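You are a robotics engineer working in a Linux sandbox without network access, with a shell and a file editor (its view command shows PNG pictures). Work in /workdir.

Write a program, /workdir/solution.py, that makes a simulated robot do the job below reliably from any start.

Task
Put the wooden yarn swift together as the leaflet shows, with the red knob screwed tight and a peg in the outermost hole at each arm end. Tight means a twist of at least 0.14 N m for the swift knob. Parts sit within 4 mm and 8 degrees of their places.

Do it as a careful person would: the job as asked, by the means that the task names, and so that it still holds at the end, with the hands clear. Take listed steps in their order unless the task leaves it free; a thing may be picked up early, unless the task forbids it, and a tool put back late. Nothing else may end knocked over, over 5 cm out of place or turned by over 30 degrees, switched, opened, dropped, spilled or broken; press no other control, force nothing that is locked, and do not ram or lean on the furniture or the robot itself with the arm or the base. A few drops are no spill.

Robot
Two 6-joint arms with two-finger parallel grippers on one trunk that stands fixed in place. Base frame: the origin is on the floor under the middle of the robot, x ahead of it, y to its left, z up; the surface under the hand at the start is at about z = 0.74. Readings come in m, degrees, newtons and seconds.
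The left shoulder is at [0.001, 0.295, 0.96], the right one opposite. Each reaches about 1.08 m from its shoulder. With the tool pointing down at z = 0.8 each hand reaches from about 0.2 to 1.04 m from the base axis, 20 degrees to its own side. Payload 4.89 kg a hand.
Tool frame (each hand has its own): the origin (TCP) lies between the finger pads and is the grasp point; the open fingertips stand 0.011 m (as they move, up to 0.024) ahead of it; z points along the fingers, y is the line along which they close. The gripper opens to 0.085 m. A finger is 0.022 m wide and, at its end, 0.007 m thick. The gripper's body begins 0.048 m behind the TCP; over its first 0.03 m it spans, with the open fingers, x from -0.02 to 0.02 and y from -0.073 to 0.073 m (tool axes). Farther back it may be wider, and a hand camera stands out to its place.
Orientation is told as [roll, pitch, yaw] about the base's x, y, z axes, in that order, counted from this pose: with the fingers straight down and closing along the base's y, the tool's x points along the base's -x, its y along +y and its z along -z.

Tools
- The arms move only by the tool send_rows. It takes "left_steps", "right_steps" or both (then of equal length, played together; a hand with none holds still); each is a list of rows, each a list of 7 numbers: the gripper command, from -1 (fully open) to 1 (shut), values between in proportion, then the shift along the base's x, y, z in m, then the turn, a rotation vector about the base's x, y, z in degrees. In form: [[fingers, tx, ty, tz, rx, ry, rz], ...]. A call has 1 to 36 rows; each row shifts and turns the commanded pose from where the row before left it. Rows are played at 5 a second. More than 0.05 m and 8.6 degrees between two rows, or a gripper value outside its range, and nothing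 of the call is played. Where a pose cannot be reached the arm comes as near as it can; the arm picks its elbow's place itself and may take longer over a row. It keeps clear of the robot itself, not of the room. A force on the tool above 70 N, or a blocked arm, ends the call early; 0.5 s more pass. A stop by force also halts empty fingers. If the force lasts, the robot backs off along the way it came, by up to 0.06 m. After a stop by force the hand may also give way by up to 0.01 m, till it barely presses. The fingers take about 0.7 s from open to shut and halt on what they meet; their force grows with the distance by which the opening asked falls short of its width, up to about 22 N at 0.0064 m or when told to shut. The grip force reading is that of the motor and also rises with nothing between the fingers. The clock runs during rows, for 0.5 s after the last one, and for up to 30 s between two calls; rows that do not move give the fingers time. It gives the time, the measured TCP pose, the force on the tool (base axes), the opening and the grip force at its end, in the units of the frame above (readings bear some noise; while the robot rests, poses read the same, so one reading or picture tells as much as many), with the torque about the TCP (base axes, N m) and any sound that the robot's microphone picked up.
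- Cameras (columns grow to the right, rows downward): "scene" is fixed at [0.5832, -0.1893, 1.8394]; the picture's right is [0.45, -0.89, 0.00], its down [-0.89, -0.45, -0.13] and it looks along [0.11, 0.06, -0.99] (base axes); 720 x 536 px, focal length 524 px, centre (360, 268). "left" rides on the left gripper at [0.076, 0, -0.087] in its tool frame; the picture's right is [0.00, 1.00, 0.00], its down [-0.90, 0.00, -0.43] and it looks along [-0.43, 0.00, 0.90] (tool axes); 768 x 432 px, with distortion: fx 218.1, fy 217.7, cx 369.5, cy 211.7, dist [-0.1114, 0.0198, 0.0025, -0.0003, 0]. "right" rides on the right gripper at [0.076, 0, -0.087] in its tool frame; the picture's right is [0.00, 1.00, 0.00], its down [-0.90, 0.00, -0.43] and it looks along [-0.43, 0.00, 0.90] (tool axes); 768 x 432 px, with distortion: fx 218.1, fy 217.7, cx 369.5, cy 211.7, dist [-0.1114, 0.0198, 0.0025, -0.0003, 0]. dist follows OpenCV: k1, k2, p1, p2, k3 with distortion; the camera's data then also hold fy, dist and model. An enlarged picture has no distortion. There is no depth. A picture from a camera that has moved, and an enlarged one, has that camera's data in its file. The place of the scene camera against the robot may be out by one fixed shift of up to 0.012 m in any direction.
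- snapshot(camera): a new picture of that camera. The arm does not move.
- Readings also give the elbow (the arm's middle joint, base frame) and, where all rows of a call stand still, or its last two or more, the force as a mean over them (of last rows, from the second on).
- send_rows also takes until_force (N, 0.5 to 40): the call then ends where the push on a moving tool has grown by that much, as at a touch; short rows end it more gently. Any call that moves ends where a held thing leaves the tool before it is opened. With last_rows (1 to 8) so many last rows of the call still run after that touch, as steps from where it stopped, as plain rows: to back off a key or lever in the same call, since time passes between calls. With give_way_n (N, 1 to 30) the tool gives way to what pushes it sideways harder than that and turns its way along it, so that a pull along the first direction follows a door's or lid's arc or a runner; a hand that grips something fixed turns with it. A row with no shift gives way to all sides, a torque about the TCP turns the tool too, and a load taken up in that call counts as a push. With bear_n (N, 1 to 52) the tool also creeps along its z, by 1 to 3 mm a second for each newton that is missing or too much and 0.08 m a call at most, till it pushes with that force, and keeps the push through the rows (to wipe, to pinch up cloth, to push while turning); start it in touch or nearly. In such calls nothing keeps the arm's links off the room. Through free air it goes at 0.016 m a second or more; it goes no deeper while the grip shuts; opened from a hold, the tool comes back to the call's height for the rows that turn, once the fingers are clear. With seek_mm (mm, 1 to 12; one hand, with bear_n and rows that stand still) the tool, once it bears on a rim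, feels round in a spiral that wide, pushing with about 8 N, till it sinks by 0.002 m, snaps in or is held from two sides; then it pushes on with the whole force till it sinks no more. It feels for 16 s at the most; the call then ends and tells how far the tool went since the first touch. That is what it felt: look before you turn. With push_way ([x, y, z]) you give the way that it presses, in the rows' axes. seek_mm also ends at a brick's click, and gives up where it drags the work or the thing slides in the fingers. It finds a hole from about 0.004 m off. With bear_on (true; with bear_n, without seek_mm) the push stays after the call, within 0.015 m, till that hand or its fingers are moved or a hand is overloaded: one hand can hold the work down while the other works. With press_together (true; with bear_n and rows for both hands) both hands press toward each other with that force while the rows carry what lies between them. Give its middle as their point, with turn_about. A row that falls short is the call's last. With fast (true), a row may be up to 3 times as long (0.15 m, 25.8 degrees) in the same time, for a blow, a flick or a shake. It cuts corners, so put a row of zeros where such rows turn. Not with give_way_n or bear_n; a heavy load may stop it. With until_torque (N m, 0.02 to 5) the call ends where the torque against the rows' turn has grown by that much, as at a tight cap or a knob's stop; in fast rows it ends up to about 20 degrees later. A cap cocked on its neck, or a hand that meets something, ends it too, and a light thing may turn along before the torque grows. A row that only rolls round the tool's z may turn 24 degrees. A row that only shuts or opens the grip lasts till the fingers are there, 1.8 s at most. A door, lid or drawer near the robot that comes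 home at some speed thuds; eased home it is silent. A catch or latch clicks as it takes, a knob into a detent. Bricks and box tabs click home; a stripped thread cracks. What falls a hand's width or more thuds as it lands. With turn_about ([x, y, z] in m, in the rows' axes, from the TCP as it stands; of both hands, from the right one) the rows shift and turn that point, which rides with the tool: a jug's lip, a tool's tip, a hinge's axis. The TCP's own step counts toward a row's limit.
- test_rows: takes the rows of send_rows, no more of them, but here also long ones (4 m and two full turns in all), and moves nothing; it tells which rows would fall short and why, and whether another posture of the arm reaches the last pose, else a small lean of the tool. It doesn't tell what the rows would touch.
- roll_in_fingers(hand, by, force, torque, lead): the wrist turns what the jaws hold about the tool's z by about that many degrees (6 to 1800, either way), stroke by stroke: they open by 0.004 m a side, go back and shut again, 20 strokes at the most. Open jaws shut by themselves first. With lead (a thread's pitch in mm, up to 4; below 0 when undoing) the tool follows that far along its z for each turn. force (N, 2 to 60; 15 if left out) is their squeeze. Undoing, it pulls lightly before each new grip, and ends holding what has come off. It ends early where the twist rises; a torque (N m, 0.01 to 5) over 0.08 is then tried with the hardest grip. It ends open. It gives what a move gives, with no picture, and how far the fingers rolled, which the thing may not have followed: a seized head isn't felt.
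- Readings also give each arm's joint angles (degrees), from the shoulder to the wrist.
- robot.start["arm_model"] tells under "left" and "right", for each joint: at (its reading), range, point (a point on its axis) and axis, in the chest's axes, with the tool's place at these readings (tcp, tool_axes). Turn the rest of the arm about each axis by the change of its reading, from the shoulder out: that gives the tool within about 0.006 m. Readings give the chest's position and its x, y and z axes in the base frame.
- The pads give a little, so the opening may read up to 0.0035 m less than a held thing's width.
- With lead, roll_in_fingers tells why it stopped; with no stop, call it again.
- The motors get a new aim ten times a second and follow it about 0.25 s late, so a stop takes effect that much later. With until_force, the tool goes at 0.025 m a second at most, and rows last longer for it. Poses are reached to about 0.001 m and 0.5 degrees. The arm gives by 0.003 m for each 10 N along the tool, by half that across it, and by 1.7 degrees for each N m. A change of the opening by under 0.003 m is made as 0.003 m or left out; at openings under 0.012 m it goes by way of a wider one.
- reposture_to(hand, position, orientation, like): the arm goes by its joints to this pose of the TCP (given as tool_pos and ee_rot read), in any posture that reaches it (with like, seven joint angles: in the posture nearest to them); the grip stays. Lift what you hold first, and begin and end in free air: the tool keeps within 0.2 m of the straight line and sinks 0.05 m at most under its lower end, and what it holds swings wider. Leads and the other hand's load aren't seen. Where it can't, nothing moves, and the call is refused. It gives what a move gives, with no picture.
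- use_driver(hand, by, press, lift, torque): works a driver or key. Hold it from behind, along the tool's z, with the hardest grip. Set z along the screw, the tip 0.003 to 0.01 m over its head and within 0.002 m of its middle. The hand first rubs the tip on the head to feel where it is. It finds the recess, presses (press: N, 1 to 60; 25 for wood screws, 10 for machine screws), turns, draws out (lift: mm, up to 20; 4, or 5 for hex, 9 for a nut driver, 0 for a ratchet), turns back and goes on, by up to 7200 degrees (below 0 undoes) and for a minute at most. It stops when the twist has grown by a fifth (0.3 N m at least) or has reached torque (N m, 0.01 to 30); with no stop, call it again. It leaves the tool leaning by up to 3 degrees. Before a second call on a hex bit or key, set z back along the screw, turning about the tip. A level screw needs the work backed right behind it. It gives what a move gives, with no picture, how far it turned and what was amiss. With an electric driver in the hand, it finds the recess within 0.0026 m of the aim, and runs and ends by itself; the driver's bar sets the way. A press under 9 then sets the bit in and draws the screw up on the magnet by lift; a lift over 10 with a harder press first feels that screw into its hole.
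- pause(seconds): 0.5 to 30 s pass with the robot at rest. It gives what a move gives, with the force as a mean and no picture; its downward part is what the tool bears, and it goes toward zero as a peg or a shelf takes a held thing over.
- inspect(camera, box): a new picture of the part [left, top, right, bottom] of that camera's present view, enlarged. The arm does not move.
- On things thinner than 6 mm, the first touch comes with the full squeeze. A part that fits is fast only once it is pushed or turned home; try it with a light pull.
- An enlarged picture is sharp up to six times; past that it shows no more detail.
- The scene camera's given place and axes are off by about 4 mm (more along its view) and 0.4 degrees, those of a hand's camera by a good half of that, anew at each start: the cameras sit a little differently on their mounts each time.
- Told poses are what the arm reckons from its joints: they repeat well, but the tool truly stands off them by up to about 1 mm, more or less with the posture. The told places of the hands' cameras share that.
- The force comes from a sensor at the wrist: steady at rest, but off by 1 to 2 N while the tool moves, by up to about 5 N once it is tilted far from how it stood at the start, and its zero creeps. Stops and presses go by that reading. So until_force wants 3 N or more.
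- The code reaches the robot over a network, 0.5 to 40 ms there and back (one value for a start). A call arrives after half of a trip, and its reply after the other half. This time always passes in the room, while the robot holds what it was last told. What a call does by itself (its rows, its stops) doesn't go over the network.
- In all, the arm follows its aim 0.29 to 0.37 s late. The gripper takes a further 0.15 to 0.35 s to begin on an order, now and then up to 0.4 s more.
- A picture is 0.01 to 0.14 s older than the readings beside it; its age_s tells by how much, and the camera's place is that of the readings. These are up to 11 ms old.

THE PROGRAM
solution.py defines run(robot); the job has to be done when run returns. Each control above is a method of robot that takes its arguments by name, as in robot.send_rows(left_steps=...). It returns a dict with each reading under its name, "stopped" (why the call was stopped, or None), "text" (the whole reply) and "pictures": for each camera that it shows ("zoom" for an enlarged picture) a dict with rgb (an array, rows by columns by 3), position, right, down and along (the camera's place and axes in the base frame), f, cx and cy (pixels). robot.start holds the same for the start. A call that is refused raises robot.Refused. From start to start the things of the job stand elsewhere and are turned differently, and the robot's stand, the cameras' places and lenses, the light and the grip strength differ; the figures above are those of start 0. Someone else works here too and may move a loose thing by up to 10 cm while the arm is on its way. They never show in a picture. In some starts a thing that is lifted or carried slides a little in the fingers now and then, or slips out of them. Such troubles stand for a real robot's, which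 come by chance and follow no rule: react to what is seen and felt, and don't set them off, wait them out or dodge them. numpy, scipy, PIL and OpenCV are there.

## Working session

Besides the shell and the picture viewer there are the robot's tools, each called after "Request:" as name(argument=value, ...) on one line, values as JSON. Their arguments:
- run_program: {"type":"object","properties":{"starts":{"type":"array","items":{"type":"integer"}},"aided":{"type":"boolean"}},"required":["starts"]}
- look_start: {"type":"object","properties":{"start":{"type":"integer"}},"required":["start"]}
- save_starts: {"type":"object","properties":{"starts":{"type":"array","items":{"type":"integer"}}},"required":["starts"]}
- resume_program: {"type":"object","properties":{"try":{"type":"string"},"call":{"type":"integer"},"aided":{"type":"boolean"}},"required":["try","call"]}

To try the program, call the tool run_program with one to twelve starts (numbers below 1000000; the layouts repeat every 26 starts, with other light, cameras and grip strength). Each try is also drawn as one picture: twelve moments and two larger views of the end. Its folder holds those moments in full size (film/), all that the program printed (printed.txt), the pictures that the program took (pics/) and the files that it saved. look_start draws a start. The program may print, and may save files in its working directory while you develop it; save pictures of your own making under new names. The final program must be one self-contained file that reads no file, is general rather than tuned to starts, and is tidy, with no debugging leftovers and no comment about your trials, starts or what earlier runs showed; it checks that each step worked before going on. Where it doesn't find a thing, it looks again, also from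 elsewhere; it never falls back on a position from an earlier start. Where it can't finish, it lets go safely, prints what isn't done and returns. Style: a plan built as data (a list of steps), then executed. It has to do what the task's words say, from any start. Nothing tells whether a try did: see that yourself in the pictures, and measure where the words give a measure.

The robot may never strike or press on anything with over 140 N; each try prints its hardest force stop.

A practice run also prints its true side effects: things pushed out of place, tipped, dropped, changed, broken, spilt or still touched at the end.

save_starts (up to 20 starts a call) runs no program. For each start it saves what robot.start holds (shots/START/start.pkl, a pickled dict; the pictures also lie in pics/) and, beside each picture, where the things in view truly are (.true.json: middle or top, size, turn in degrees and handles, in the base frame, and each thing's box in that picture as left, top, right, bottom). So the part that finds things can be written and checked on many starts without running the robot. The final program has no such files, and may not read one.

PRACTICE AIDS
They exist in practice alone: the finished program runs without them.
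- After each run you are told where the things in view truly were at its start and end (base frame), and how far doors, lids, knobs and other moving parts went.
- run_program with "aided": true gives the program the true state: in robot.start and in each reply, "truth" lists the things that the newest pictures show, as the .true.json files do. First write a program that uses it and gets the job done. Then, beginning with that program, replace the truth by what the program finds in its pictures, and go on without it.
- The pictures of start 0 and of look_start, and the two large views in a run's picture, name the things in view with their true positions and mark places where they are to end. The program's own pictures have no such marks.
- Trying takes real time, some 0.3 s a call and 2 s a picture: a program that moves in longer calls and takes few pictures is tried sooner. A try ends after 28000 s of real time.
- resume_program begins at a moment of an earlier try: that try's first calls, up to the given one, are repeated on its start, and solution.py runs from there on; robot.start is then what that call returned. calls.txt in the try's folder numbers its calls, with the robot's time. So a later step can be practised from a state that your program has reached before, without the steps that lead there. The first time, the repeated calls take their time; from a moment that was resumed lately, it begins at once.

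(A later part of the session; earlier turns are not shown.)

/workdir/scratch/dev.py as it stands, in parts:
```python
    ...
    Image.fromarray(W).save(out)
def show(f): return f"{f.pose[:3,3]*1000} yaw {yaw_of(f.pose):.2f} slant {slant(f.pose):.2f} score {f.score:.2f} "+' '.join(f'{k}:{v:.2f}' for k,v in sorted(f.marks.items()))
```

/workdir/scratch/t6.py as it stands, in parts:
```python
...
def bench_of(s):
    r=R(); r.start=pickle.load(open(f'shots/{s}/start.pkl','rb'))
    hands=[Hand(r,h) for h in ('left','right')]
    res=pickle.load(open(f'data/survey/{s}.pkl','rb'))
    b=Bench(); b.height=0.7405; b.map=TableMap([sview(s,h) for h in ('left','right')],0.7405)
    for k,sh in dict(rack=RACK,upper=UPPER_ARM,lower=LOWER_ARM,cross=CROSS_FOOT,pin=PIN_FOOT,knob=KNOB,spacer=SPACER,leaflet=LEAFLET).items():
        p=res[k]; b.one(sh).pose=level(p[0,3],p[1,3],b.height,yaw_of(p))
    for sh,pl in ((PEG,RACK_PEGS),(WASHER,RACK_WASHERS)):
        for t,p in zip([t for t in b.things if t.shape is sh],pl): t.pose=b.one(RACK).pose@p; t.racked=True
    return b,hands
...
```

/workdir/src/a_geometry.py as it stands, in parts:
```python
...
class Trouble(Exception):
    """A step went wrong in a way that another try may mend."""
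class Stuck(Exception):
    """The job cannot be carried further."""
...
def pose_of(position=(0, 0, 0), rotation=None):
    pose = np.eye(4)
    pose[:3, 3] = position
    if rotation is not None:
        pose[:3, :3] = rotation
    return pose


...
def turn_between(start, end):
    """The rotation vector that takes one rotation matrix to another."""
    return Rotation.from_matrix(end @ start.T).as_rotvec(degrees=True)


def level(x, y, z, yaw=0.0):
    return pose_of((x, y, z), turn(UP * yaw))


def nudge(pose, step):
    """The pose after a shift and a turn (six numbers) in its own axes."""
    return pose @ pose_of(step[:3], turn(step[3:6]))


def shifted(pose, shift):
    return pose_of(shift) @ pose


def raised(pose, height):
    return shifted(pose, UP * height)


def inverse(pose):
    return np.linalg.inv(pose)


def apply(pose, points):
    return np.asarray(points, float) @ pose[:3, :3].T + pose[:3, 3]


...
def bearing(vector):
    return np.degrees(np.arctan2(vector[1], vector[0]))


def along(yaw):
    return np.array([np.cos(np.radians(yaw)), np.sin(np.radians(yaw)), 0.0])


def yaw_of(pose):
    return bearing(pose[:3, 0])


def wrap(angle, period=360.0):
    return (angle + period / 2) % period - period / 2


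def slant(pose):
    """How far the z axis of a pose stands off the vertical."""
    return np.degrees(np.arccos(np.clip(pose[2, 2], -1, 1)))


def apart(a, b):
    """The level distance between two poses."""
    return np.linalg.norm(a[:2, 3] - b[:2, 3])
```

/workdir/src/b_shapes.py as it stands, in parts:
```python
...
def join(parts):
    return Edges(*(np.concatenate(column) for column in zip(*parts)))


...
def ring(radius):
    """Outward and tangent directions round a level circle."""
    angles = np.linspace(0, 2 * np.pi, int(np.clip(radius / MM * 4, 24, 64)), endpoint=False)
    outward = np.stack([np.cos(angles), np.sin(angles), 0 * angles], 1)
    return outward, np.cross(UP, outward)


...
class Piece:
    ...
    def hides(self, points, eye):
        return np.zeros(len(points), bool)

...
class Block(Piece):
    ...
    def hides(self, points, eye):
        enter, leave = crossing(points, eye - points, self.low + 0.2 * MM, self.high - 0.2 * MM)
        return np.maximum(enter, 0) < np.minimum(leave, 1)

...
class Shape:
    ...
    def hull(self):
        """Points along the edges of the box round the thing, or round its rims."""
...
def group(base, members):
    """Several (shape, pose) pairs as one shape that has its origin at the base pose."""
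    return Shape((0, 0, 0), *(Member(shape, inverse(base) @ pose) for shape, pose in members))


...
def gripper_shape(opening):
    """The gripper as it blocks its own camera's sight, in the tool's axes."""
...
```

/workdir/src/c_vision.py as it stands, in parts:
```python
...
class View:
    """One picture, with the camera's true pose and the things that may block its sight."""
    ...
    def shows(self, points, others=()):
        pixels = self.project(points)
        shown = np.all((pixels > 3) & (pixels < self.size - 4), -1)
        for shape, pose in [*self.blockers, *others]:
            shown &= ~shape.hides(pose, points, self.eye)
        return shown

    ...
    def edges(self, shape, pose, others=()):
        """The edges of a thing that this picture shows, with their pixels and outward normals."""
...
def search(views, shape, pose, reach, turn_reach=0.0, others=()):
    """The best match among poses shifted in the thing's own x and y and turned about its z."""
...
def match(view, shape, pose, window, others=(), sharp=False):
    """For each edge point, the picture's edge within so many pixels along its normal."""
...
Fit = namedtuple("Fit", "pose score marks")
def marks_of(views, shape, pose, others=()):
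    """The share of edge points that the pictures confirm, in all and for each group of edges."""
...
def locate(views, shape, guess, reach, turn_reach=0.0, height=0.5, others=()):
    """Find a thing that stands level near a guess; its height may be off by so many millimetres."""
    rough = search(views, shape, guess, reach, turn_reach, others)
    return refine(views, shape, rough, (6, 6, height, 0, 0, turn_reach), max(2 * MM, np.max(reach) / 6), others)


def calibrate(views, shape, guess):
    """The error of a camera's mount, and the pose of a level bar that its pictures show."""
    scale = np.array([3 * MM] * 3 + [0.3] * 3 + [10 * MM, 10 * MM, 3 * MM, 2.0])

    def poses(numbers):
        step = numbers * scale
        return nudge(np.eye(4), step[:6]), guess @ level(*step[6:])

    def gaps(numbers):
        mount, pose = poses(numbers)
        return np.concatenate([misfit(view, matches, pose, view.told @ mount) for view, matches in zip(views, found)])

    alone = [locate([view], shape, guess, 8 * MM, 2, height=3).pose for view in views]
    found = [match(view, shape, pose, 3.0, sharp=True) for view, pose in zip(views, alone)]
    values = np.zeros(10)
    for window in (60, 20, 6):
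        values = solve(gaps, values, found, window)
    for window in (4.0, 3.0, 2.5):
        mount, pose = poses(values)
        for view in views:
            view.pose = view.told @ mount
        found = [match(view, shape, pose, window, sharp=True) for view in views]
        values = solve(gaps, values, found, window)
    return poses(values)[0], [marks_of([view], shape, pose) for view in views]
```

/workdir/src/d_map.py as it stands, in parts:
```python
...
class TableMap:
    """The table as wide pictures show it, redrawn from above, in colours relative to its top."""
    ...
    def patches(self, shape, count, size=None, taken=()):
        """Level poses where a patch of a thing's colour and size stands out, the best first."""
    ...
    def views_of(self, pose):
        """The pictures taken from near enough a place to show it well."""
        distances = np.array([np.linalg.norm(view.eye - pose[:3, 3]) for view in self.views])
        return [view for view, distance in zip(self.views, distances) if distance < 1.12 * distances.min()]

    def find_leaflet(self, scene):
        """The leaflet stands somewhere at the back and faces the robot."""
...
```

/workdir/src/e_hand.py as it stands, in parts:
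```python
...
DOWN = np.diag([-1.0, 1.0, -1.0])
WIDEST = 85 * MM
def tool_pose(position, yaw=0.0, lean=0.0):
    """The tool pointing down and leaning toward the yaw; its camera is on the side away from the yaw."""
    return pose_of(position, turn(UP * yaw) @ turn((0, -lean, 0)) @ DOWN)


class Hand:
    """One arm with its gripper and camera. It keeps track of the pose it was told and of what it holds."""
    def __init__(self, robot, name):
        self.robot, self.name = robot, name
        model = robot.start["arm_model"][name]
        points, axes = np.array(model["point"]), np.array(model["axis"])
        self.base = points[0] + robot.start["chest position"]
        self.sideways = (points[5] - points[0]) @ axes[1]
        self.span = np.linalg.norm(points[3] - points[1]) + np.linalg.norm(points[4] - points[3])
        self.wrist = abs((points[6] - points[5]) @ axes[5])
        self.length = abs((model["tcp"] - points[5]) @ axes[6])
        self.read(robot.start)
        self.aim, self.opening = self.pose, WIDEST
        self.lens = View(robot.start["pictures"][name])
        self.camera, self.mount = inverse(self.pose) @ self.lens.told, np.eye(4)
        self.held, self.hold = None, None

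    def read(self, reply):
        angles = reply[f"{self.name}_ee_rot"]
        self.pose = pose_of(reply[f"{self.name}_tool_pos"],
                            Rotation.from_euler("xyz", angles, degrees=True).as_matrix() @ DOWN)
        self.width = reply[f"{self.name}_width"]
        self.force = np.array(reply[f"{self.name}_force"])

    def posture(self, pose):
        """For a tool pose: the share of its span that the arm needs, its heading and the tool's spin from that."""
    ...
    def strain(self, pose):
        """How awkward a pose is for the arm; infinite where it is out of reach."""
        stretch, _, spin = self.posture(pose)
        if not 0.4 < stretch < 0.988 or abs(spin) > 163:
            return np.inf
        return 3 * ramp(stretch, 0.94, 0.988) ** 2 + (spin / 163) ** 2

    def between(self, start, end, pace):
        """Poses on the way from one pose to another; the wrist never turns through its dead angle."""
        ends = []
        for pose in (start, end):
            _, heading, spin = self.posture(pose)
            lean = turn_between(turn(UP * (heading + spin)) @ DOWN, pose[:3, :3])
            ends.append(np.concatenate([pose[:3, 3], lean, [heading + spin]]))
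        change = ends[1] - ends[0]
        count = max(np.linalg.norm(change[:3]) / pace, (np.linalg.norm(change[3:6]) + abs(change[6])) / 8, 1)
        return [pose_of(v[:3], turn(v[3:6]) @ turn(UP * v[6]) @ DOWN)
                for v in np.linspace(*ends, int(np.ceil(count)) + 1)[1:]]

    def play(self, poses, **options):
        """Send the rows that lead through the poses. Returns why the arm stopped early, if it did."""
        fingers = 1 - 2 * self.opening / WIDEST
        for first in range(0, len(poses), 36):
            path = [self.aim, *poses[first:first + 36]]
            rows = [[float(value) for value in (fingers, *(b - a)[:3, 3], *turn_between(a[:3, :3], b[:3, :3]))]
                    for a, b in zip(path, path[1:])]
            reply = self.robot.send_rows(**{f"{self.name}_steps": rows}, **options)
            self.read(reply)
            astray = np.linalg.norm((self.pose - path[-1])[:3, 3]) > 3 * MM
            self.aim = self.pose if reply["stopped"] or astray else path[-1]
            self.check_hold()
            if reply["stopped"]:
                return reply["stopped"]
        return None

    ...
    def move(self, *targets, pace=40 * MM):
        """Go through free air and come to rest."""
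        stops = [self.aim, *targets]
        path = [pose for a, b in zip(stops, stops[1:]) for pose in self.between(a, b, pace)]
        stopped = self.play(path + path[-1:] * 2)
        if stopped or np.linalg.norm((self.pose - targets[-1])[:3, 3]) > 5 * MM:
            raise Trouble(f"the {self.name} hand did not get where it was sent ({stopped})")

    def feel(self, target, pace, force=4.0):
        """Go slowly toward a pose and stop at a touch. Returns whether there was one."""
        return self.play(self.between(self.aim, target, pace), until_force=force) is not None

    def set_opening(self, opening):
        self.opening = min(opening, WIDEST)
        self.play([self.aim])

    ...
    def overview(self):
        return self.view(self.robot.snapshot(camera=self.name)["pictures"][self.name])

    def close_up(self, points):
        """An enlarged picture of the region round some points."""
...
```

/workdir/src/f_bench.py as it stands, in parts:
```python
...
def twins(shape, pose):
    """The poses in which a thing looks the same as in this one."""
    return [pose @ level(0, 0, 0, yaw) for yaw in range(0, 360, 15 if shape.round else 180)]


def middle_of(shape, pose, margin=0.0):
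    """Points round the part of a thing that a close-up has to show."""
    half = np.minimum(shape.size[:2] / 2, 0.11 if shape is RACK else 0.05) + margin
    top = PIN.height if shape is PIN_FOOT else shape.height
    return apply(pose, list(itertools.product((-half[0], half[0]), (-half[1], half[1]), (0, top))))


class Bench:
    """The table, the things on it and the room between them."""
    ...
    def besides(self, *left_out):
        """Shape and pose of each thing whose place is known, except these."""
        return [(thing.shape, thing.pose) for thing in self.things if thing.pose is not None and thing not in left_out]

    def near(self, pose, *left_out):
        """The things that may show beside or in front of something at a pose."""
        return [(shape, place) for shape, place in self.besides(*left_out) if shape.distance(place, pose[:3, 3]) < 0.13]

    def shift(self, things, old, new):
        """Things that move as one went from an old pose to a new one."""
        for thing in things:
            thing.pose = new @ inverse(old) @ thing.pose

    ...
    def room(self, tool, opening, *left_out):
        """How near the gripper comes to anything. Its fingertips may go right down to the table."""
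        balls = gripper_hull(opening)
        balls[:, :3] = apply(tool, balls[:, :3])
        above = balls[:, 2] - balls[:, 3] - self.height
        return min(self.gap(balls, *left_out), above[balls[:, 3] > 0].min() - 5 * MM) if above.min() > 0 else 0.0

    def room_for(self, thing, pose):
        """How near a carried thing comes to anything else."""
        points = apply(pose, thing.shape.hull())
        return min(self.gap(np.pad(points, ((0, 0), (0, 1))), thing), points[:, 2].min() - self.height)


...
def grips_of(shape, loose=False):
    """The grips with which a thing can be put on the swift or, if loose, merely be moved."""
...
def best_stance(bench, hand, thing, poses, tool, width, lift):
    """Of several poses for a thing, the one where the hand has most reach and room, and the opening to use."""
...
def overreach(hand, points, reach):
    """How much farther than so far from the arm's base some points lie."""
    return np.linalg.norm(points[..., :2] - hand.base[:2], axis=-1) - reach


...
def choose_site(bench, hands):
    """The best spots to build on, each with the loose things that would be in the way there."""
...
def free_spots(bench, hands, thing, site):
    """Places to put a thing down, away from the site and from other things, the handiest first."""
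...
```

View /workdir/scratch/a.png

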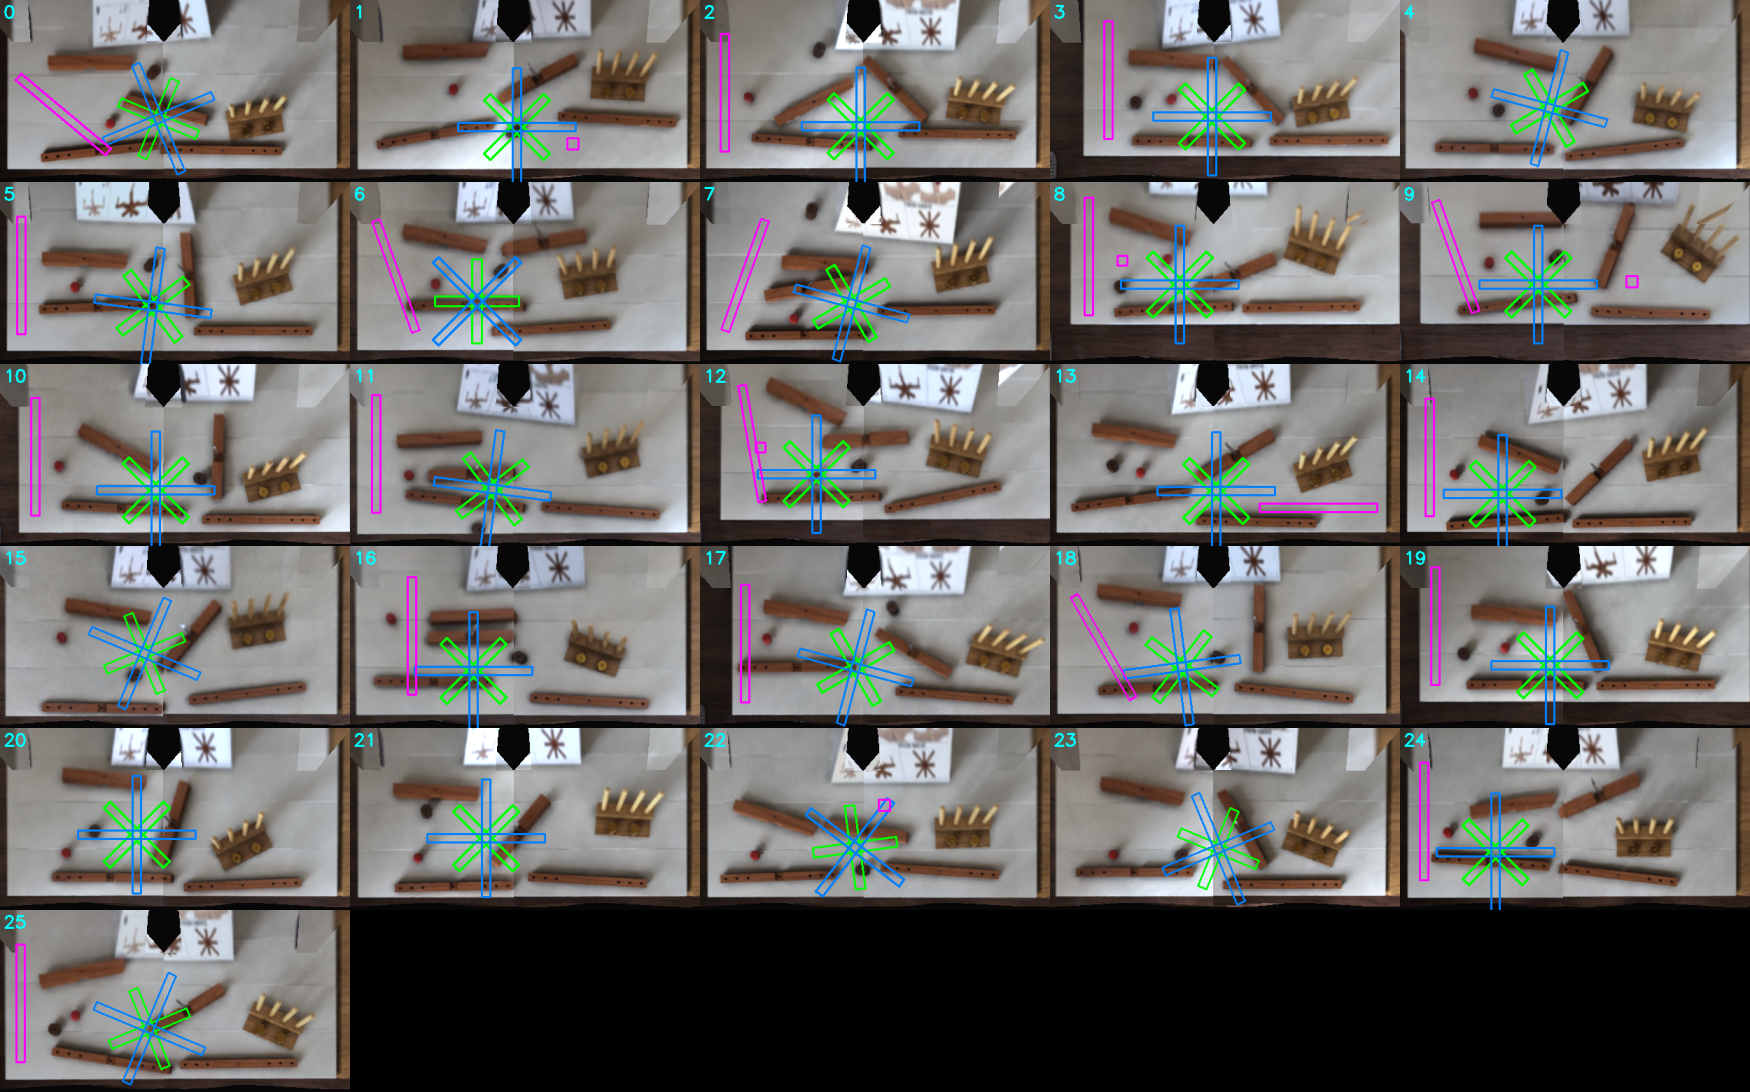

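```bash
cd /workdir; cat > src/g_looking.py <<'EOF'


# ---------------------------------------------------------------- moving about and looking

ALIKE = {LOWER_ARM: UPPER_ARM, UPPER_ARM: LOWER_ARM, PIN_FOOT: CROSS_FOOT, CROSS_FOOT: PIN_FOOT}

# Where the hand cameras look the table over from: x, y for the left, y for the right, z, yaw for the left.
LOOKOUTS = [(0.63, 0.14, -0.40, 1.17, 0), (0.70, 0.24, -0.50, 1.13, -25), (0.66, 0.05, -0.31, 1.10, 20)]
PARKED = {"left": (0.50, 0.52, 1.05), "right": (0.50, -0.68, 1.05)}


class Looker:
    """Moves the hands about over the bench and finds out where things are."""

    def __init__(self, robot):
        self.robot, self.bench = robot, Bench()
        self.hands = [Hand(robot, name) for name in ("left", "right")]

    def room_on_way(self, hand, path):
        """How near the gripper and its load come to anything along a path."""
        rooms = [self.bench.room(pose, max(hand.opening, hand.width), hand.held) for pose in path]
        if hand.held:
            rooms += [self.bench.room_for(hand.held, pose @ hand.hold) for pose in path]
        return min(rooms)

    def travel(self, hand, target):
        """Rise no higher than is needed to pass over things, cross, and come down to the target."""
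        for other in self.hands:
            if other is not hand and apart(target, pose_of(PARKED[hand.name])) > 0:
                self.park(other)
        self.cross(hand, target)

    def cross(self, hand, target):
        for floor in min(hand.aim[2, 3], target[2, 3]) + np.arange(0, 0.25, 0.012):
            start, end = (raised(pose, max(0.0, floor - pose[2, 3])) for pose in (hand.aim, target))
            start, end = (hand.drawn_in(pose) for pose in (start, end))
            if self.room_on_way(hand, [start, *hand.between(start, end, 12 * MM, 3)]) > 14 * MM:
                break
        hand.move(start, end, target, pace=(25 if hand.held else 45) * MM)

    def park(self, hand):
        place = tool_pose(PARKED[hand.name])
        if apart(hand.aim, place) > 0.02:
            self.cross(hand, place)

    def look_over(self, lookout):
        """Map the table from a pair of wide pictures."""
        x, *ys, z, yaw = lookout
        for hand, y, side in zip(self.hands, ys, (1, -1)):
            if (hand.aim[1, 3] - y) * side < -0.05:
                self.park(hand)
        for hand, y, side in zip(self.hands, ys, (1, -1)):
            tool = tool_pose((0, 0, 0), side * yaw, 10)
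            hand.opening = WIDEST
            self.cross(hand, shifted(tool, np.array((x, y, z)) - (tool @ hand.camera)[:3, 3]))
        table = TableMap([hand.overview() for hand in self.hands], self.bench.height)
        if self.bench.map:
            table.top = self.bench.map.top
        self.bench.map = table

    def verify(self, thing, guess):
        """Fit a thing to the wide pictures near a guess, and judge that by a close-up."""
        shape, others = thing.shape, self.bench.near(guess, thing)
        wide = self.bench.map.views_of(guess)
        rough = locate(wide, shape, guess, 14 * MM, 0 if shape.round else 4, others=others)
        if rough.score < 0.2:
            return rough
        hand = min(self.hands, key=lambda hand: apart(hand.pose, guess))
        view = hand.close_up(middle_of(shape, rough.pose, 15 * MM))
        fit = locate([view], shape, rough.pose, 4 * MM, 0 if shape.round else 1, others=others)
        rival = marks_of([view], ALIKE[shape], fit.pose, others).score if shape in ALIKE else 0.0
        return fit._replace(score=(rough.score + 2 * fit.score) / 3 * (0.5 if rival > fit.score else 1))

    def find(self, thing):
        """Look for a loose thing where it last was and then wherever its colour shows."""
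        guesses = [] if thing.pose is None else [level(*thing.pose[:2, 3], self.bench.height, yaw_of(thing.pose))]
        thing.pose = None
        guesses += self.bench.map.patches(thing.shape, 3, taken=self.bench.besides())
        best = Fit(None, 0.0, {})
        for guess in guesses:
            if thing.shape is RACK and guess[0, 0] < 0:
                guess = guess @ level(0, 0, 0, 180)
            best = max(best, self.verify(thing, guess), key=lambda fit: fit.score)
            if best.score > 0.62:
                break
        thing.pose = best.pose if best.score > 0.45 else None

    def find_rack(self):
        """What stands in the rack goes along with it."""
        rack = self.bench.one(RACK)
        before = rack.pose
        self.find(rack)
        if rack.pose is None:
            rack.pose = before
        elif before is None:
            for shape, places in ((PEG, RACK_PEGS), (WASHER, RACK_WASHERS)):
                for thing, place in zip((thing for thing in self.bench.things if thing.shape is shape), places):
                    thing.pose, thing.racked = rack.pose @ place, True
        else:
            self.bench.shift([thing for thing in self.bench.things if thing.racked], before, rack.pose)

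    def fit_swift(self, views, reach, turn_reach, *left_out):
        """Fit what has been put together as one body."""
        swift, base = self.bench.swift(), self.bench.one(PIN_FOOT).pose
        body = group(base, [(thing.shape, thing.pose) for thing in swift])
        fit = locate(views, body, base, reach, turn_reach, 1.0, self.bench.near(base, *swift, *left_out))
        if fit.score > 0.35:
            self.bench.shift(swift, base, level(*fit.pose[:2, 3], self.bench.height, yaw_of(fit.pose)))
        return fit.score > 0.35

    def survey(self):
        """Find everything, from further lookouts if something does not show from the first."""
        bench = self.bench
        wanted = [thing for thing in bench.things if not thing.seated and thing.shape is not LEAFLET]
        for lookout in LOOKOUTS:
            self.look_over(lookout)
            if bench.one(LEAFLET).pose is None:
                bench.one(LEAFLET).pose = bench.map.find_leaflet(View(self.robot.start["pictures"]["scene"])).pose
            if bench.swift():
                views = bench.map.views_of(bench.one(PIN_FOOT).pose)
                self.fit_swift(views, 12 * MM, 4) or self.fit_swift(views, 0.11, 30)
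            for thing in wanted:
                if thing.shape is RACK:
                    self.find_rack()
                elif not thing.racked:
                    self.find(thing)
            wanted = [thing for thing in wanted if thing.pose is None]
            if not wanted:
                return
        raise Stuck(f"the {wanted[0].name} is nowhere to be seen")

    def check_cameras(self):
        """Work out how each camera sits on its mount, and the table's height, from all sides of a bar."""
        heights = []
        for hand in self.hands:
            bars = [thing for thing in self.bench.things if thing.shape in YAWS and thing.shape is not PIN_FOOT]
            thing = min(bars, key=lambda bar: abs(overreach(hand, bar.pose[:3, 3], 0.6)))
            middle = apply(thing.pose, UP * thing.shape.height)
            heading, views = hand.posture(tool_pose(middle))[1], []
            for spin, lean, back in ((0, 0, 0.15), (-110, -22, 0.07), (0, 22, 0.07), (110, -22, 0.07), (0, -30, 0.06)):
                tool = nudge(tool_pose(middle, heading + spin, lean), (0, 0, -back, 0, 0, 0))
                while self.bench.room(tool, WIDEST) < 20 * MM:
                    tool = raised(tool, 15 * MM)
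                if np.isfinite(hand.strain(tool)):
                    self.travel(hand, tool)
                    views.append(hand.close_up(middle_of(thing.shape, thing.pose, 5 * MM)))
            mount, fits = calibrate(views, thing.shape, thing.pose, self.bench.near(thing.pose, thing))
            if min(fit.score for fit in fits) < 0.4:
                raise Trouble(f"the {thing.name} did not show well enough to check the {hand.name} camera")
            hand.mount = mount
            heights.append(fits[0].pose[2, 3])
        self.bench.height = float(np.mean(heights))

    def look_at(self, hand, thing, reach=12 * MM):
        """Find a thing in a close-up near its last known place. Returns whether it is there."""
        shape, others = thing.shape, self.bench.near(thing.pose, thing)
        view = hand.close_up(middle_of(shape, thing.pose, reach))
        fit = locate([view], shape, thing.pose, reach, 0 if shape.round else 3, 1.0, others)
        if fit.score > 0.45:
            thing.pose = fit.pose
        return fit.score > 0.45

    def measure_hold(self, hand):
        """See how the held thing sits between the pads: it can slide and tip there, but hardly twist."""
        thing = hand.held
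        shape, guess = thing.shape, hand.pose @ hand.hold
        points = middle_of(shape, guess, 5 * MM) if shape is not PEG else apply(guess, PEG.hull()[:32] * (2, 2, 1))
        view = hand.close_up(points)
        guess, others = view.tool @ hand.hold, self.bench.near(guess, thing)
        spread = (5, 0.5, 2.5, 0.8, 5, 0 if shape.round else 0.8)
        fit = refine([view], shape, guess, spread, 2.5 * MM, others)
        if fit.score < 0.7:
            slid = search([view], shape, guess, (15 * MM, 1.5 * MM), 0, others)
            fit = max(fit, refine([view], shape, slid, spread, 3 * MM, others), key=lambda fit: fit.score)
        if fit.score > 0.4:
            hand.hold = inverse(view.tool) @ fit.pose
        return fit.score > 0.4
EOF
cat > src/h_steps.py <<'EOF'


# ---------------------------------------------------------------- handling

HOVER = 45 * MM

# Small sideways offsets with which a hole is tried, one after the other.
TRIALS = np.array([(0, 0), (0, 0), (1.2, 0), (-1.2, 0), (0, 1.2), (0, -1.2), (1.6, 1.6), (-1.6, -1.6),
                   (1.6, -1.6), (-1.6, 1.6)]) * MM


class Worker(Looker):
    """Picks things up and puts them down or on the swift."""

    def __init__(self, robot):
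        super().__init__(robot)
        self.site = None

    def choose_grip(self, things, goal, loose):
        """The thing, hand and grip with which both picking up and putting at the goal go most easily."""
        best, shape = (np.inf,), things[0].shape
        lift = {PEG: 0.07}.get(shape, HOVER)
        for grip in sorted(grips_of(shape, loose), key=lambda grip: grip.cost):
            for hand, thing in itertools.product(self.hands, things):
                if grip.cost >= best[0]:
                    break
                start = best_stance(self.bench, hand, thing, twins(shape, thing.pose), grip.tool, grip.width, lift)
                if grip.cost + start.cost < best[0]:
                    cost = grip.cost + start.cost + self.stance_at(hand, thing, goal, grip.hold).cost
                    best = min(best, (cost, hand, thing, grip, start), key=lambda entry: entry[0])
        return best[1:]

    def stance_at(self, hand, thing, goal, hold):
        poses = twins(thing.shape, raised(goal, 5 * MM if thing.shape is WASHER else 0))
        lift = max(HOVER, self.bench.height + PIN.height + 15 * MM - goal[2, 3])
        return best_stance(self.bench, hand, thing, poses, inverse(hold), thing.shape.size[1], lift)

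    def take(self, hand, thing, grip, stance):
        """Look at a thing from above it, grip it and lift it clear."""
        twin = inverse(thing.pose) @ stance.pose
        hand.opening = stance.opening
        self.travel(hand, raised(stance.pose @ grip.tool, HOVER))
        if not self.look_at(hand, thing):
            thing.racked = False
            raise Trouble(f"the {thing.name} is not where it was")
        thing.pose = thing.pose @ twin
        tool = thing.pose @ grip.tool
        hand.move(raised(tool, HOVER - 10 * MM))
        if hand.feel(tool, 4 * MM, 5):
            raise Trouble(f"the fingers met something beside the {thing.name}")
        hand.settle(tool)
        hand.set_opening(0.0)
        if abs(hand.width - thing.shape.size[1] + MM) > 3.5 * MM:
            hand.set_opening(stance.opening)
            raise Trouble(f"the fingers did not close on the {thing.name} as they should")
        hand.held, hand.hold, thing.racked = thing, grip.hold, False
        hand.move(raised(hand.aim, 15 * MM + (16 * MM if thing.shape is PEG else 0)), pace=8 * MM)

    def let_go(self, hand, opening):
        """Open the fingers and rise clear of what they held."""
        thing, hand.held = hand.held, None
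        thing.pose = hand.pose @ hand.hold
        hand.set_opening(opening)
        hand.move(raised(hand.aim, HOVER), pace=10 * MM)

    def lay(self, thing, spots):
        """Move a thing to the first of some spots on the table that can be managed."""
        for spot in spots:
            way = self.choose_grip([thing], spot, loose=True)
            if way:
                self.take(*way)
                return self.put_down(way[0], spot)
        raise Stuck(f"there is no way to move the {thing.name}")

    def put_down(self, hand, spot):
        thing = hand.held
        stance = self.stance_at(hand, thing, spot, hand.hold)
        self.travel(hand, raised(stance.pose, 16 * MM) @ inverse(hand.hold))
        self.measure_hold(hand)
        tool = stance.pose @ inverse(hand.hold)
        hand.move(raised(tool, 16 * MM))
        hand.feel(raised(tool, -4 * MM), 1.5 * MM)
        if (hand.pose - tool)[2, 3] > 6 * MM:
            raise Trouble(f"something is in the way of the {thing.name}")
        self.let_go(hand, stance.opening)
        thing.pose = stance.pose
        if not self.look_at(hand, thing):
            raise Trouble(f"the {thing.name} does not lie as it should")

    # ------------------------------------------------------------ putting parts on the swift

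    def place_of(self, seat):
        """Where a part belongs, by what has been put together so far."""
        carrier = self.bench.one(seat.on).pose
        return level(*apply(carrier, (seat.out, 0, 0))[:2], self.bench.height + seat.height,
                     yaw_of(carrier) + seat.yaw)

    def take_for(self, seat):
        """Pick up a part for a seat. One that cannot be gripped suitably is first brought nearer."""
        things = [thing for thing in self.bench.things if thing.shape is seat.shape and not thing.seated]
        way = self.choose_grip(things, self.place_of(seat), loose=False)
        if not way:
            self.lay(things[0], free_spots(self.bench, self.hands, things[0], self.site))
            raise Trouble(f"the {things[0].name} had to be moved first")
        self.take(*way)
        return way[0]

    def look_past_load(self, hand, tool, target):
        """Go near a tool pose, to where the camera sees a target point past the held thing."""
        marks = target + np.vstack([ring(9 * MM)[0][::4] * 9 * MM, UP * -8 * MM])
        ahead = along(bearing(-tool[:3, 0]))
        for forward, sideways in ((0, 0), (45, 0), (0, 45), (0, -45), (45, 45), (45, -45), (25, 0), (-30, 55), (-30, -55)):
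            pose = shifted(tool, (ahead * forward + np.cross(UP, ahead) * sideways) * MM)
            eye = (pose @ hand.camera)[:3, 3]
            hidden = gripper_shape(hand.width).hides(pose, marks, eye) | hand.held.shape.hides(pose @ hand.hold, marks, eye)
            if not hidden.any() and np.isfinite(hand.strain(pose)) and self.room_on_way(hand, [pose]) > 8 * MM:
                return self.travel(hand, pose)
        self.travel(hand, tool)

    def sight_pin(self, hand):
        """Fit the swift and then the tip of its pin to a close-up. Returns the pin's place."""
        foot = self.bench.one(PIN_FOOT)
        load = [(hand.held.shape, hand.pose @ hand.hold)]
        top = max(thing.pose[2, 3] + thing.shape.height for thing in self.bench.swift())
        view = hand.close_up(np.vstack([middle_of(SPACER, level(*foot.pose[:2, 3], top - SPACER.height), 20 * MM),
                                        apply(foot.pose, PIN.hull()[-8:] * (4, 4, 1))]))
        view.blockers += load
        if not self.fit_swift([view], 6 * MM, 3, hand.held):
            raise Trouble("the swift is not where it was")
        others = [(thing.shape, thing.pose) for thing in self.bench.swift() if thing is not foot]
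        fit = refine([view], PIN, foot.pose, (1, 1, 0.3, 0, 0, 0), 1.2 * MM, others)
        return view, (fit.pose if fit.score > 0.4 else foot.pose)[:2, 3]

    def sight_seat(self, hand, seat):
        """Where exactly the held part has to go, as the camera of its hand sees it."""
        carrier = self.bench.one(seat.on)
        if seat.shape is PEG:
            mouth = raised(self.place_of(seat), seat.entry)
            view = hand.close_up(middle_of(WASHER, mouth, 25 * MM))
            view.blockers.append((PEG, hand.pose @ hand.hold))
            end = pose_of((-seat.out, 0, 0))
            fit = locate([view], group(inverse(end), [(carrier.shape, np.eye(4))]), carrier.pose @ inverse(end),
                         8 * MM, 2, 1.0, self.bench.near(mouth, carrier, hand.held))
            if fit.score < 0.4:
                raise Trouble("the end of the arm is not where it was")
            return level(*fit.pose[:2, 3], self.bench.height + seat.height)
        view, pin = self.sight_pin(hand)
        if seat.shape is UPPER_ARM:
            fit = locate([view], carrier.shape, carrier.pose, 2 * MM, 6, 0.5, self.bench.near(carrier.pose, carrier, hand.held))
            carrier.pose = fit.pose if fit.score > 0.35 else carrier.pose
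        return level(*pin, self.bench.height + seat.height, yaw_of(self.place_of(seat)))

    def lower(self, hand, tool, seat):
        """Feel the held part down toward its seat. Returns how far above the seat it came to rest."""
        stages = [(seat.entry - 5 * MM, 1.2 * MM), (seat.notch + 4 * MM, 4 * MM), (-3 * MM, 1.2 * MM)]
        for height, pace in stages:
            if (hand.aim - tool)[2, 3] > height and hand.feel(raised(tool, height), pace):
                break
        return (hand.pose - tool)[2, 3]

    def fit_on(self, hand, seat, depth):
        """Bring the held part over its seat and lower it by at least the depth. Returns the opening to let go with."""
        thing = hand.held
        for trial in TRIALS:
            stance = self.stance_at(hand, thing, self.place_of(seat), hand.hold)
            if stance.pose is None:
                raise Trouble(f"the {thing.name} sits badly in the fingers")
            yaw, clear = yaw_of(stance.pose), seat.entry + (22 if thing.shape is PEG else 14) * MM
            goal = self.place_of(seat)
            goal = level(*goal[:3, 3], yaw)
            mouth = goal[:3, 3] + UP * (seat.entry + seat.notch)
            self.look_past_load(hand, raised(goal, clear + seat.notch) @ inverse(hand.hold), mouth)
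            self.measure_hold(hand)
            seen = self.sight_seat(hand, seat)
            yaw += 0 if thing.shape.round else wrap(yaw_of(seen) - yaw, 180)
            tool = shifted(level(*seen[:3, 3], yaw), (*trial, 0)) @ inverse(hand.hold)
            hand.move(raised(tool, clear + seat.notch), raised(tool, seat.entry + 7 * MM), pace=10 * MM)
            hand.settle(raised(tool, seat.entry + 4 * MM))
            if self.lower(hand, tool, seat) < seat.entry - depth:
                return stance.opening
            hand.move(raised(tool, clear + seat.notch), pace=6 * MM)
        raise Trouble(f"the {thing.name} does not go into its place")

    def confirm(self, hand, thing, seat):
        """Check with a close-up that a part sits in its seat."""
        place = self.place_of(seat)
        thing.pose = level(*place[:3, 3], yaw_of(place) + wrap(yaw_of(thing.pose) - yaw_of(place), 180))
        if not self.look_at(hand, thing, 3 * MM) or np.linalg.norm((thing.pose - place)[:3, 3]) > 3 * MM:
            raise Trouble(f"the {thing.name} is not in its place")
        thing.pose, thing.seated = level(*thing.pose[:2, 3], place[2, 3], yaw_of(thing.pose)), True

    # ------------------------------------------------------------ the kinds of step

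    def make_room(self):
        """Choose where to build and move aside what lies there."""
        for site, blockers in choose_site(self.bench, self.hands):
            if all(free_spots(self.bench, self.hands, thing, site) for thing in blockers):
                self.site = site
                for thing in sorted(blockers, key=lambda thing: thing.shape.round):
                    self.lay(thing, free_spots(self.bench, self.hands, thing, site))
                return
        raise Stuck("there is no room to build the swift")

    def set_foot(self):
        foot = self.bench.one(PIN_FOOT)
        if apart(foot.pose, self.site) > 5 * MM or abs(wrap(yaw_of(foot.pose) - yaw_of(self.site), 180)) > 3:
            self.lay(foot, [self.site])
        foot.seated = True

    def put_on(self, seat):
        hand = self.take_for(seat)
        thing = hand.held
        self.let_go(hand, self.fit_on(hand, seat, seat.entry - 3 * MM))
        self.confirm(hand, thing, seat)
EOF
cat > src/i_plan.py <<'EOF'


# ---------------------------------------------------------------- the plan

# A part's seat: the part that carries it, how far out on that, how it is turned against it, the height of its
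# underside over the table, how far it travels from entering to sitting, and how deep its notch has to mesh.
Seat = namedtuple("Seat", "shape on out yaw height entry notch")


def on_pin(shape, height, on=PIN_FOOT, yaw=0, notch=0):
    return Seat(shape, on, 0.0, yaw, height * MM, PIN.height - (height + notch) * MM, notch * MM)


PLAN = [
    ("find the parts", Worker.survey),
    ("check the cameras", Worker.check_cameras),
    ("make room", Worker.make_room),
    ("set out the foot with the pin", Worker.set_foot),
    ("lay the cross foot over it", Worker.put_on, on_pin(CROSS_FOOT, 0, yaw=90, notch=12)),
    ("put on the spacer", Worker.put_on, on_pin(SPACER, 24)),
    ("put on the first washer", Worker.put_on, on_pin(WASHER, 46)),
    ("put on the lower arm", Worker.put_on, on_pin(LOWER_ARM, 49, yaw=45)),
    ("lay the upper arm over it", Worker.put_on, on_pin(UPPER_ARM, 49, on=LOWER_ARM, yaw=90, notch=9)),
    ("put on the second washer", Worker.put_on, on_pin(WASHER, 67)),
]


def run(robot):
    worker = Worker(robot)
    for name, action, *details in PLAN:
        action(worker, *details)
EOF
python - <<'EOF'
p='/workdir/src/e_hand.py'; s=open(p).read()
s=s.replace('''    def between(self, start, end, pace):''','''    def drawn_in(self, pose):
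        """The pose, brought toward the arm's base as far as is needed to reach it."""
        while self.posture(pose)[0] > 0.992:
            pose = shifted(pose, along(self.posture(pose)[1]) * -3 * MM)
        return pose

    def between(self, start, end, pace, turn_pace=8):''')
s=s.replace('''        count = max(np.linalg.norm(change[:3]) / pace, (np.linalg.norm(change[3:6]) + abs(change[6])) / 8, 1)
''','''        count = max(np.linalg.norm(change[:3]) / pace, (np.linalg.norm(change[3:6]) + abs(change[6])) / turn_pace, 1)
''')
s=s.replace('''    def set_opening(self''','''    def settle(self, target):
        """Go to a pose near by and make up for what the joints fall short by."""
        self.play(self.between(self.aim, target, 1.5 * MM) + [target])
        for _ in range(2):
            if apart(self.pose, target) > 0.3 * MM:
                self.aim = pose_of(self.pose[:3, 3], target[:3, :3])
                self.play([target] * 2)

    def set_opening(self''')
open(p,'w').write(s)
p='/workdir/src/c_vision.py'; s=open(p).read()
s=s.replace('def calibrate(views, shape, guess):','def calibrate(views, shape, guess, others):')
s=s.replace('''    alone = [locate([view], shape, guess, 8 * MM, 2, height=3).pose for view in views]
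    found = [match(view, shape, pose, 3.0, sharp=True) for view, pose in zip(views, alone)]''','''    alone = [locate([view], shape, guess, 10 * MM, 2, 3, others).pose for view in views]
    found = [match(view, shape, pose, 3.0, others, True) for view, pose in zip(views, alone)]''')
s=s.replace('''match(view, shape, pose, window, sharp=True) for view in views]''','''match(view, shape, pose, window, others, True) for view in views]''')
s=s.replace('''    return poses(values)[0], [marks_of([view], shape, pose) for view in views]''','''    return poses(values)[0], [marks_of([view], shape, at, others)._replace(pose=pose) for view, at in zip(views, alone)]''')
open(p,'w').write(s)
EOF
cat > scratch/hook.py <<'EOF'


# ======== DEV HOOK ========
import pickle, time, os, sys
np.set_printoptions(precision=1, suppress=True, linewidth=200)
_LOG = open('log.txt', 'w')
def log(*a, out=False):
    print(*a, file=_LOG, flush=True)
    if out: print(*a)
def _ps(p): return f"{p[:3,3]*1000} yaw {yaw_of(p):.1f} sl {min(slant(p),180-slant(p)):.1f}"
_NAMES = {v: k for k, v in list(globals().items()) if isinstance(v, Shape)}
class _Proxy:
    def __init__(s, r): s.r = r; s.n = 0; s.pics = 0; s.start = r.start; s.Refused = r.Refused; s.t = 0
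    def __getattr__(s, name):
        f = getattr(s.r, name)
        def call(**k):
            s.n += 1; rep = f(**k); s.t = rep.get('t', s.t)
            for p in rep.get('pictures', {}).values(): p['no'] = s.n
            h = k.get('hand') or k.get('camera') or ('left' if 'left_steps' in k else 'right')
            if name in ('inspect', 'snapshot'): log(f'#{s.n} {name} {h} {k.get("box","")}')
            elif h + '_tool_pos' in rep:
                rows = k.get(h + '_steps', []); o = {a: b for a, b in k.items() if not a.endswith('_steps')}
                log(f'#{s.n} t{s.t} {name[:4]} {h[0]} {len(rows)}r d{np.sum(rows,0)[1:4]*1000 if rows else ""} {o or ""} -> {np.array(rep[h+"_tool_pos"])*1000} {rep[h+"_ee_rot"]} w{rep[h+"_width"]*1000:.1f} F{rep[h+"_force"]} T{rep[h+"_torque"]} {rep["stopped"] or ""} {rep.get("sound","")}')
                if name != 'send_rows' or 'sound' in rep['text'].lower() or 'heard' in rep['text'].lower():
                    log('   TEXT', ' | '.join(l for l in rep['text'].split('\n') if not l.startswith(('left_', 'right_', 'chest', 't:'))))
            return rep
        return call
_vi = View.__init__
def _vinit(self, picture, *a, **k): _vi(self, picture, *a, **k); self.no = picture.get('no', 0)
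View.__init__ = _vinit
_count = [0]
def _draw(view, shape, pose, others, name):
    im = view.rgb.astype(np.uint8).copy()
    e, px, n = view.edges(shape, pose, others)
    for p, q, k in zip(px, n, e.kinds):
        cv2.line(im, tuple(((p + q * 1.5) * 16).astype(int)), tuple(((p + q * 5) * 16).astype(int)), [(255,255,0),(0,255,0),(0,255,255),(255,0,255),(0,128,255)][k], 1, cv2.LINE_AA, 4)
    cv2.imwrite(name, im[..., ::-1], [cv2.IMWRITE_JPEG_QUALITY, 85])
_refine = refine
def refine(views, shape, guess, spread, play=2 * MM, others=(), prior=None):
    fit = _refine(views, shape, guess, spread, play, others, prior)
    nm = _NAMES.get(shape, 'GROUP'); _count[0] += 1
    log(f'   fit{_count[0]} {nm} #{views[0].no} {_ps(fit.pose)} d{(fit.pose-guess)[:3,3]*1000} score {fit.score:.2f} ' + ' '.join(f'{k}:{v:.2f}' for k, v in sorted(fit.marks.items())))
    if views[0].distortion is None and shape is not LEAFLET: _draw(views[0], shape, fit.pose, others, f'f{_count[0]:03d}_{nm}.jpg')
    return fit
_cal = calibrate
def calibrate(views, shape, guess, others):
    m, fits = _cal(views, shape, guess, others)
    log('   CALIB', m[:3,3]*1000, np.round(turn_between(np.eye(3), m[:3,:3]), 2).tolist(), 'bar', _ps(fits[0].pose), [round(f.score, 2) for f in fits], [round(marks_of([v], shape, fits[0].pose, others).score, 2) for v in views], out=True)
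    return m, fits
def _wrap(cls, name, show):
    f = getattr(cls, name)
    def g(self, *a, **k):
        t = time.time(); r = f(self, *a, **k); show(self, a, r, time.time() - t); return r
    setattr(cls, name, g)
_wrap(Worker, 'choose_grip', lambda s, a, r, t: log(f'   GRIP {t:.1f}s', (r[0].name, r[1].name, 'cost', round(r[2].cost, 1), round(r[3].cost, 1), 'open', round(r[3].opening*1000), _ps(r[3].pose @ r[2].tool)) if r else None))
_wrap(Worker, 'lower', lambda s, a, r, t: log(f'   LOWER left {r*1000:.1f} of {a[2].entry*1000:.0f}', _NAMES[a[2].shape], out=True))
_wrap(Looker, 'measure_hold', lambda s, a, r, t: log('   HOLD', r, a[0].hold[:3,3]*1000, turn_between(DOWN, a[0].hold[:3,:3])))
def _save(w, name):
    r = w.robot; views = w.bench.map.views if w.bench.map else []
    st = dict(height=w.bench.height, top=w.bench.map.top if w.bench.map else None, site=w.site, call=r.n,
              things=[{k: v for k, v in t.__dict__.items() if k != 'shape'} for t in w.bench.things],
              hands=[dict(aim=h.aim, opening=h.opening, mount=h.mount, camera=h.camera, hold=h.hold, held=w.bench.things.index(h.held) if h.held else None) for h in w.hands])
    pickle.dump(st, open(name, 'wb'))
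def _load(robot, run_dir, k):
    st = pickle.load(open(f'{run_dir}/state{k}.pkl', 'rb')); s0 = pickle.load(open(f'{run_dir}/start.pkl', 'rb'))
    now = robot.start; robot.start = s0; w = Worker(robot); robot.n = st['call']
    pickle.dump(s0, open('start.pkl', 'wb'))
    w.bench.height = st['height']; w.site = st['site']
    w.bench.map = TableMap.__new__(TableMap); w.bench.map.top = st['top']; w.bench.map.views = []
    for t, d in zip(w.bench.things, st['things']): t.__dict__.update(d)
    for h, d in zip(w.hands, st['hands']):
        h.__dict__.update(d); h.held = None if d['held'] is None else w.bench.things[d['held']]; h.pose = h.aim; h.width = h.opening
        if h.name + '_tool_pos' in now: h.read(now)
    return w
RESUME = None
def run(robot):
    import traceback
    robot = _Proxy(robot); t0 = time.time()
    if RESUME: w = _load(robot, *RESUME)
    else:
        pickle.dump(dict(robot.start), open('start.pkl', 'wb')); w = Worker(robot)
    try:
        for k, (name, action, *details) in enumerate(PLAN):
            if RESUME and k < RESUME[1]: continue
            _save(w, f'state{k}.pkl'); log(f'== {k} {name} (call {robot.n}, t {robot.t}, real {time.time()-t0:.0f})', out=True)
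            action(w, *details)
        _save(w, f'state{len(PLAN)}.pkl'); log(f'== end {len(PLAN)} (call {robot.n}, t {robot.t}, real {time.time()-t0:.0f})', out=True)
        if 'extra' in globals(): extra(w)
    except Exception:
        log(traceback.format_exc()[-900:], out=True)
EOF
cat > build.sh <<'EOF'
#!/bin/bash
# usage: build.sh [final | dev [run_dir step [extra.py]]]
cd /workdir; cat src/*.py > solution.py
if [ "$1" != final ]; then cat scratch/hook.py >> solution.py
 [ -n "$2" ] && [ "$2" != - ] && echo "RESUME = ('/workdir/runs/$2', $3)" >> solution.py
 [ -n "$4" ] && cat $4 >> solution.py
fi
python -c "import ast;ast.parse(open('solution.py').read())" && python -c "exec(open('/workdir/solution.py').read().replace(\"'log.txt'\",\"'/dev/null'\"))"
EOF
chmod +x build.sh; ./build.sh dev
```

```text
(no output)
```

Request:
run_program(starts=[4])

```text
start 4: the program ran to its end; ended at 39 s after 26 calls; force stops 0; side effects: none; picture: runs/011_start4/film.png
truly, at the start (base frame, m): 
truly, at the end (base frame, m): 
== 0 find the parts (call 0, t 0, real 0)
== 1 check the cameras (call 15, t 5.3, real 23)
   CALIB [-1.2  0.4  2.7] [0.22, -0.1, -0.05] bar [638.6 115.3 742.5] yaw 88.8 sl 0.0 [0.13, 0.2, 0.22, 0.06, 0.05] [0.64, 0.41, 0.54, 0.57, 0.54]
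Traceback (most recent call last):
  File "solution.py", line 1606, in run
    action(w, *details)
    ~~~~~~^^^^^^^^^^^^^
  File "solution.py", line 1247, in check_cameras
    raise Trouble(f"the {thing.name} did not show well enough to check the {hand.name} camera")
<run_path>.Trouble: the upper arm did not show well enough to check the left camera
```

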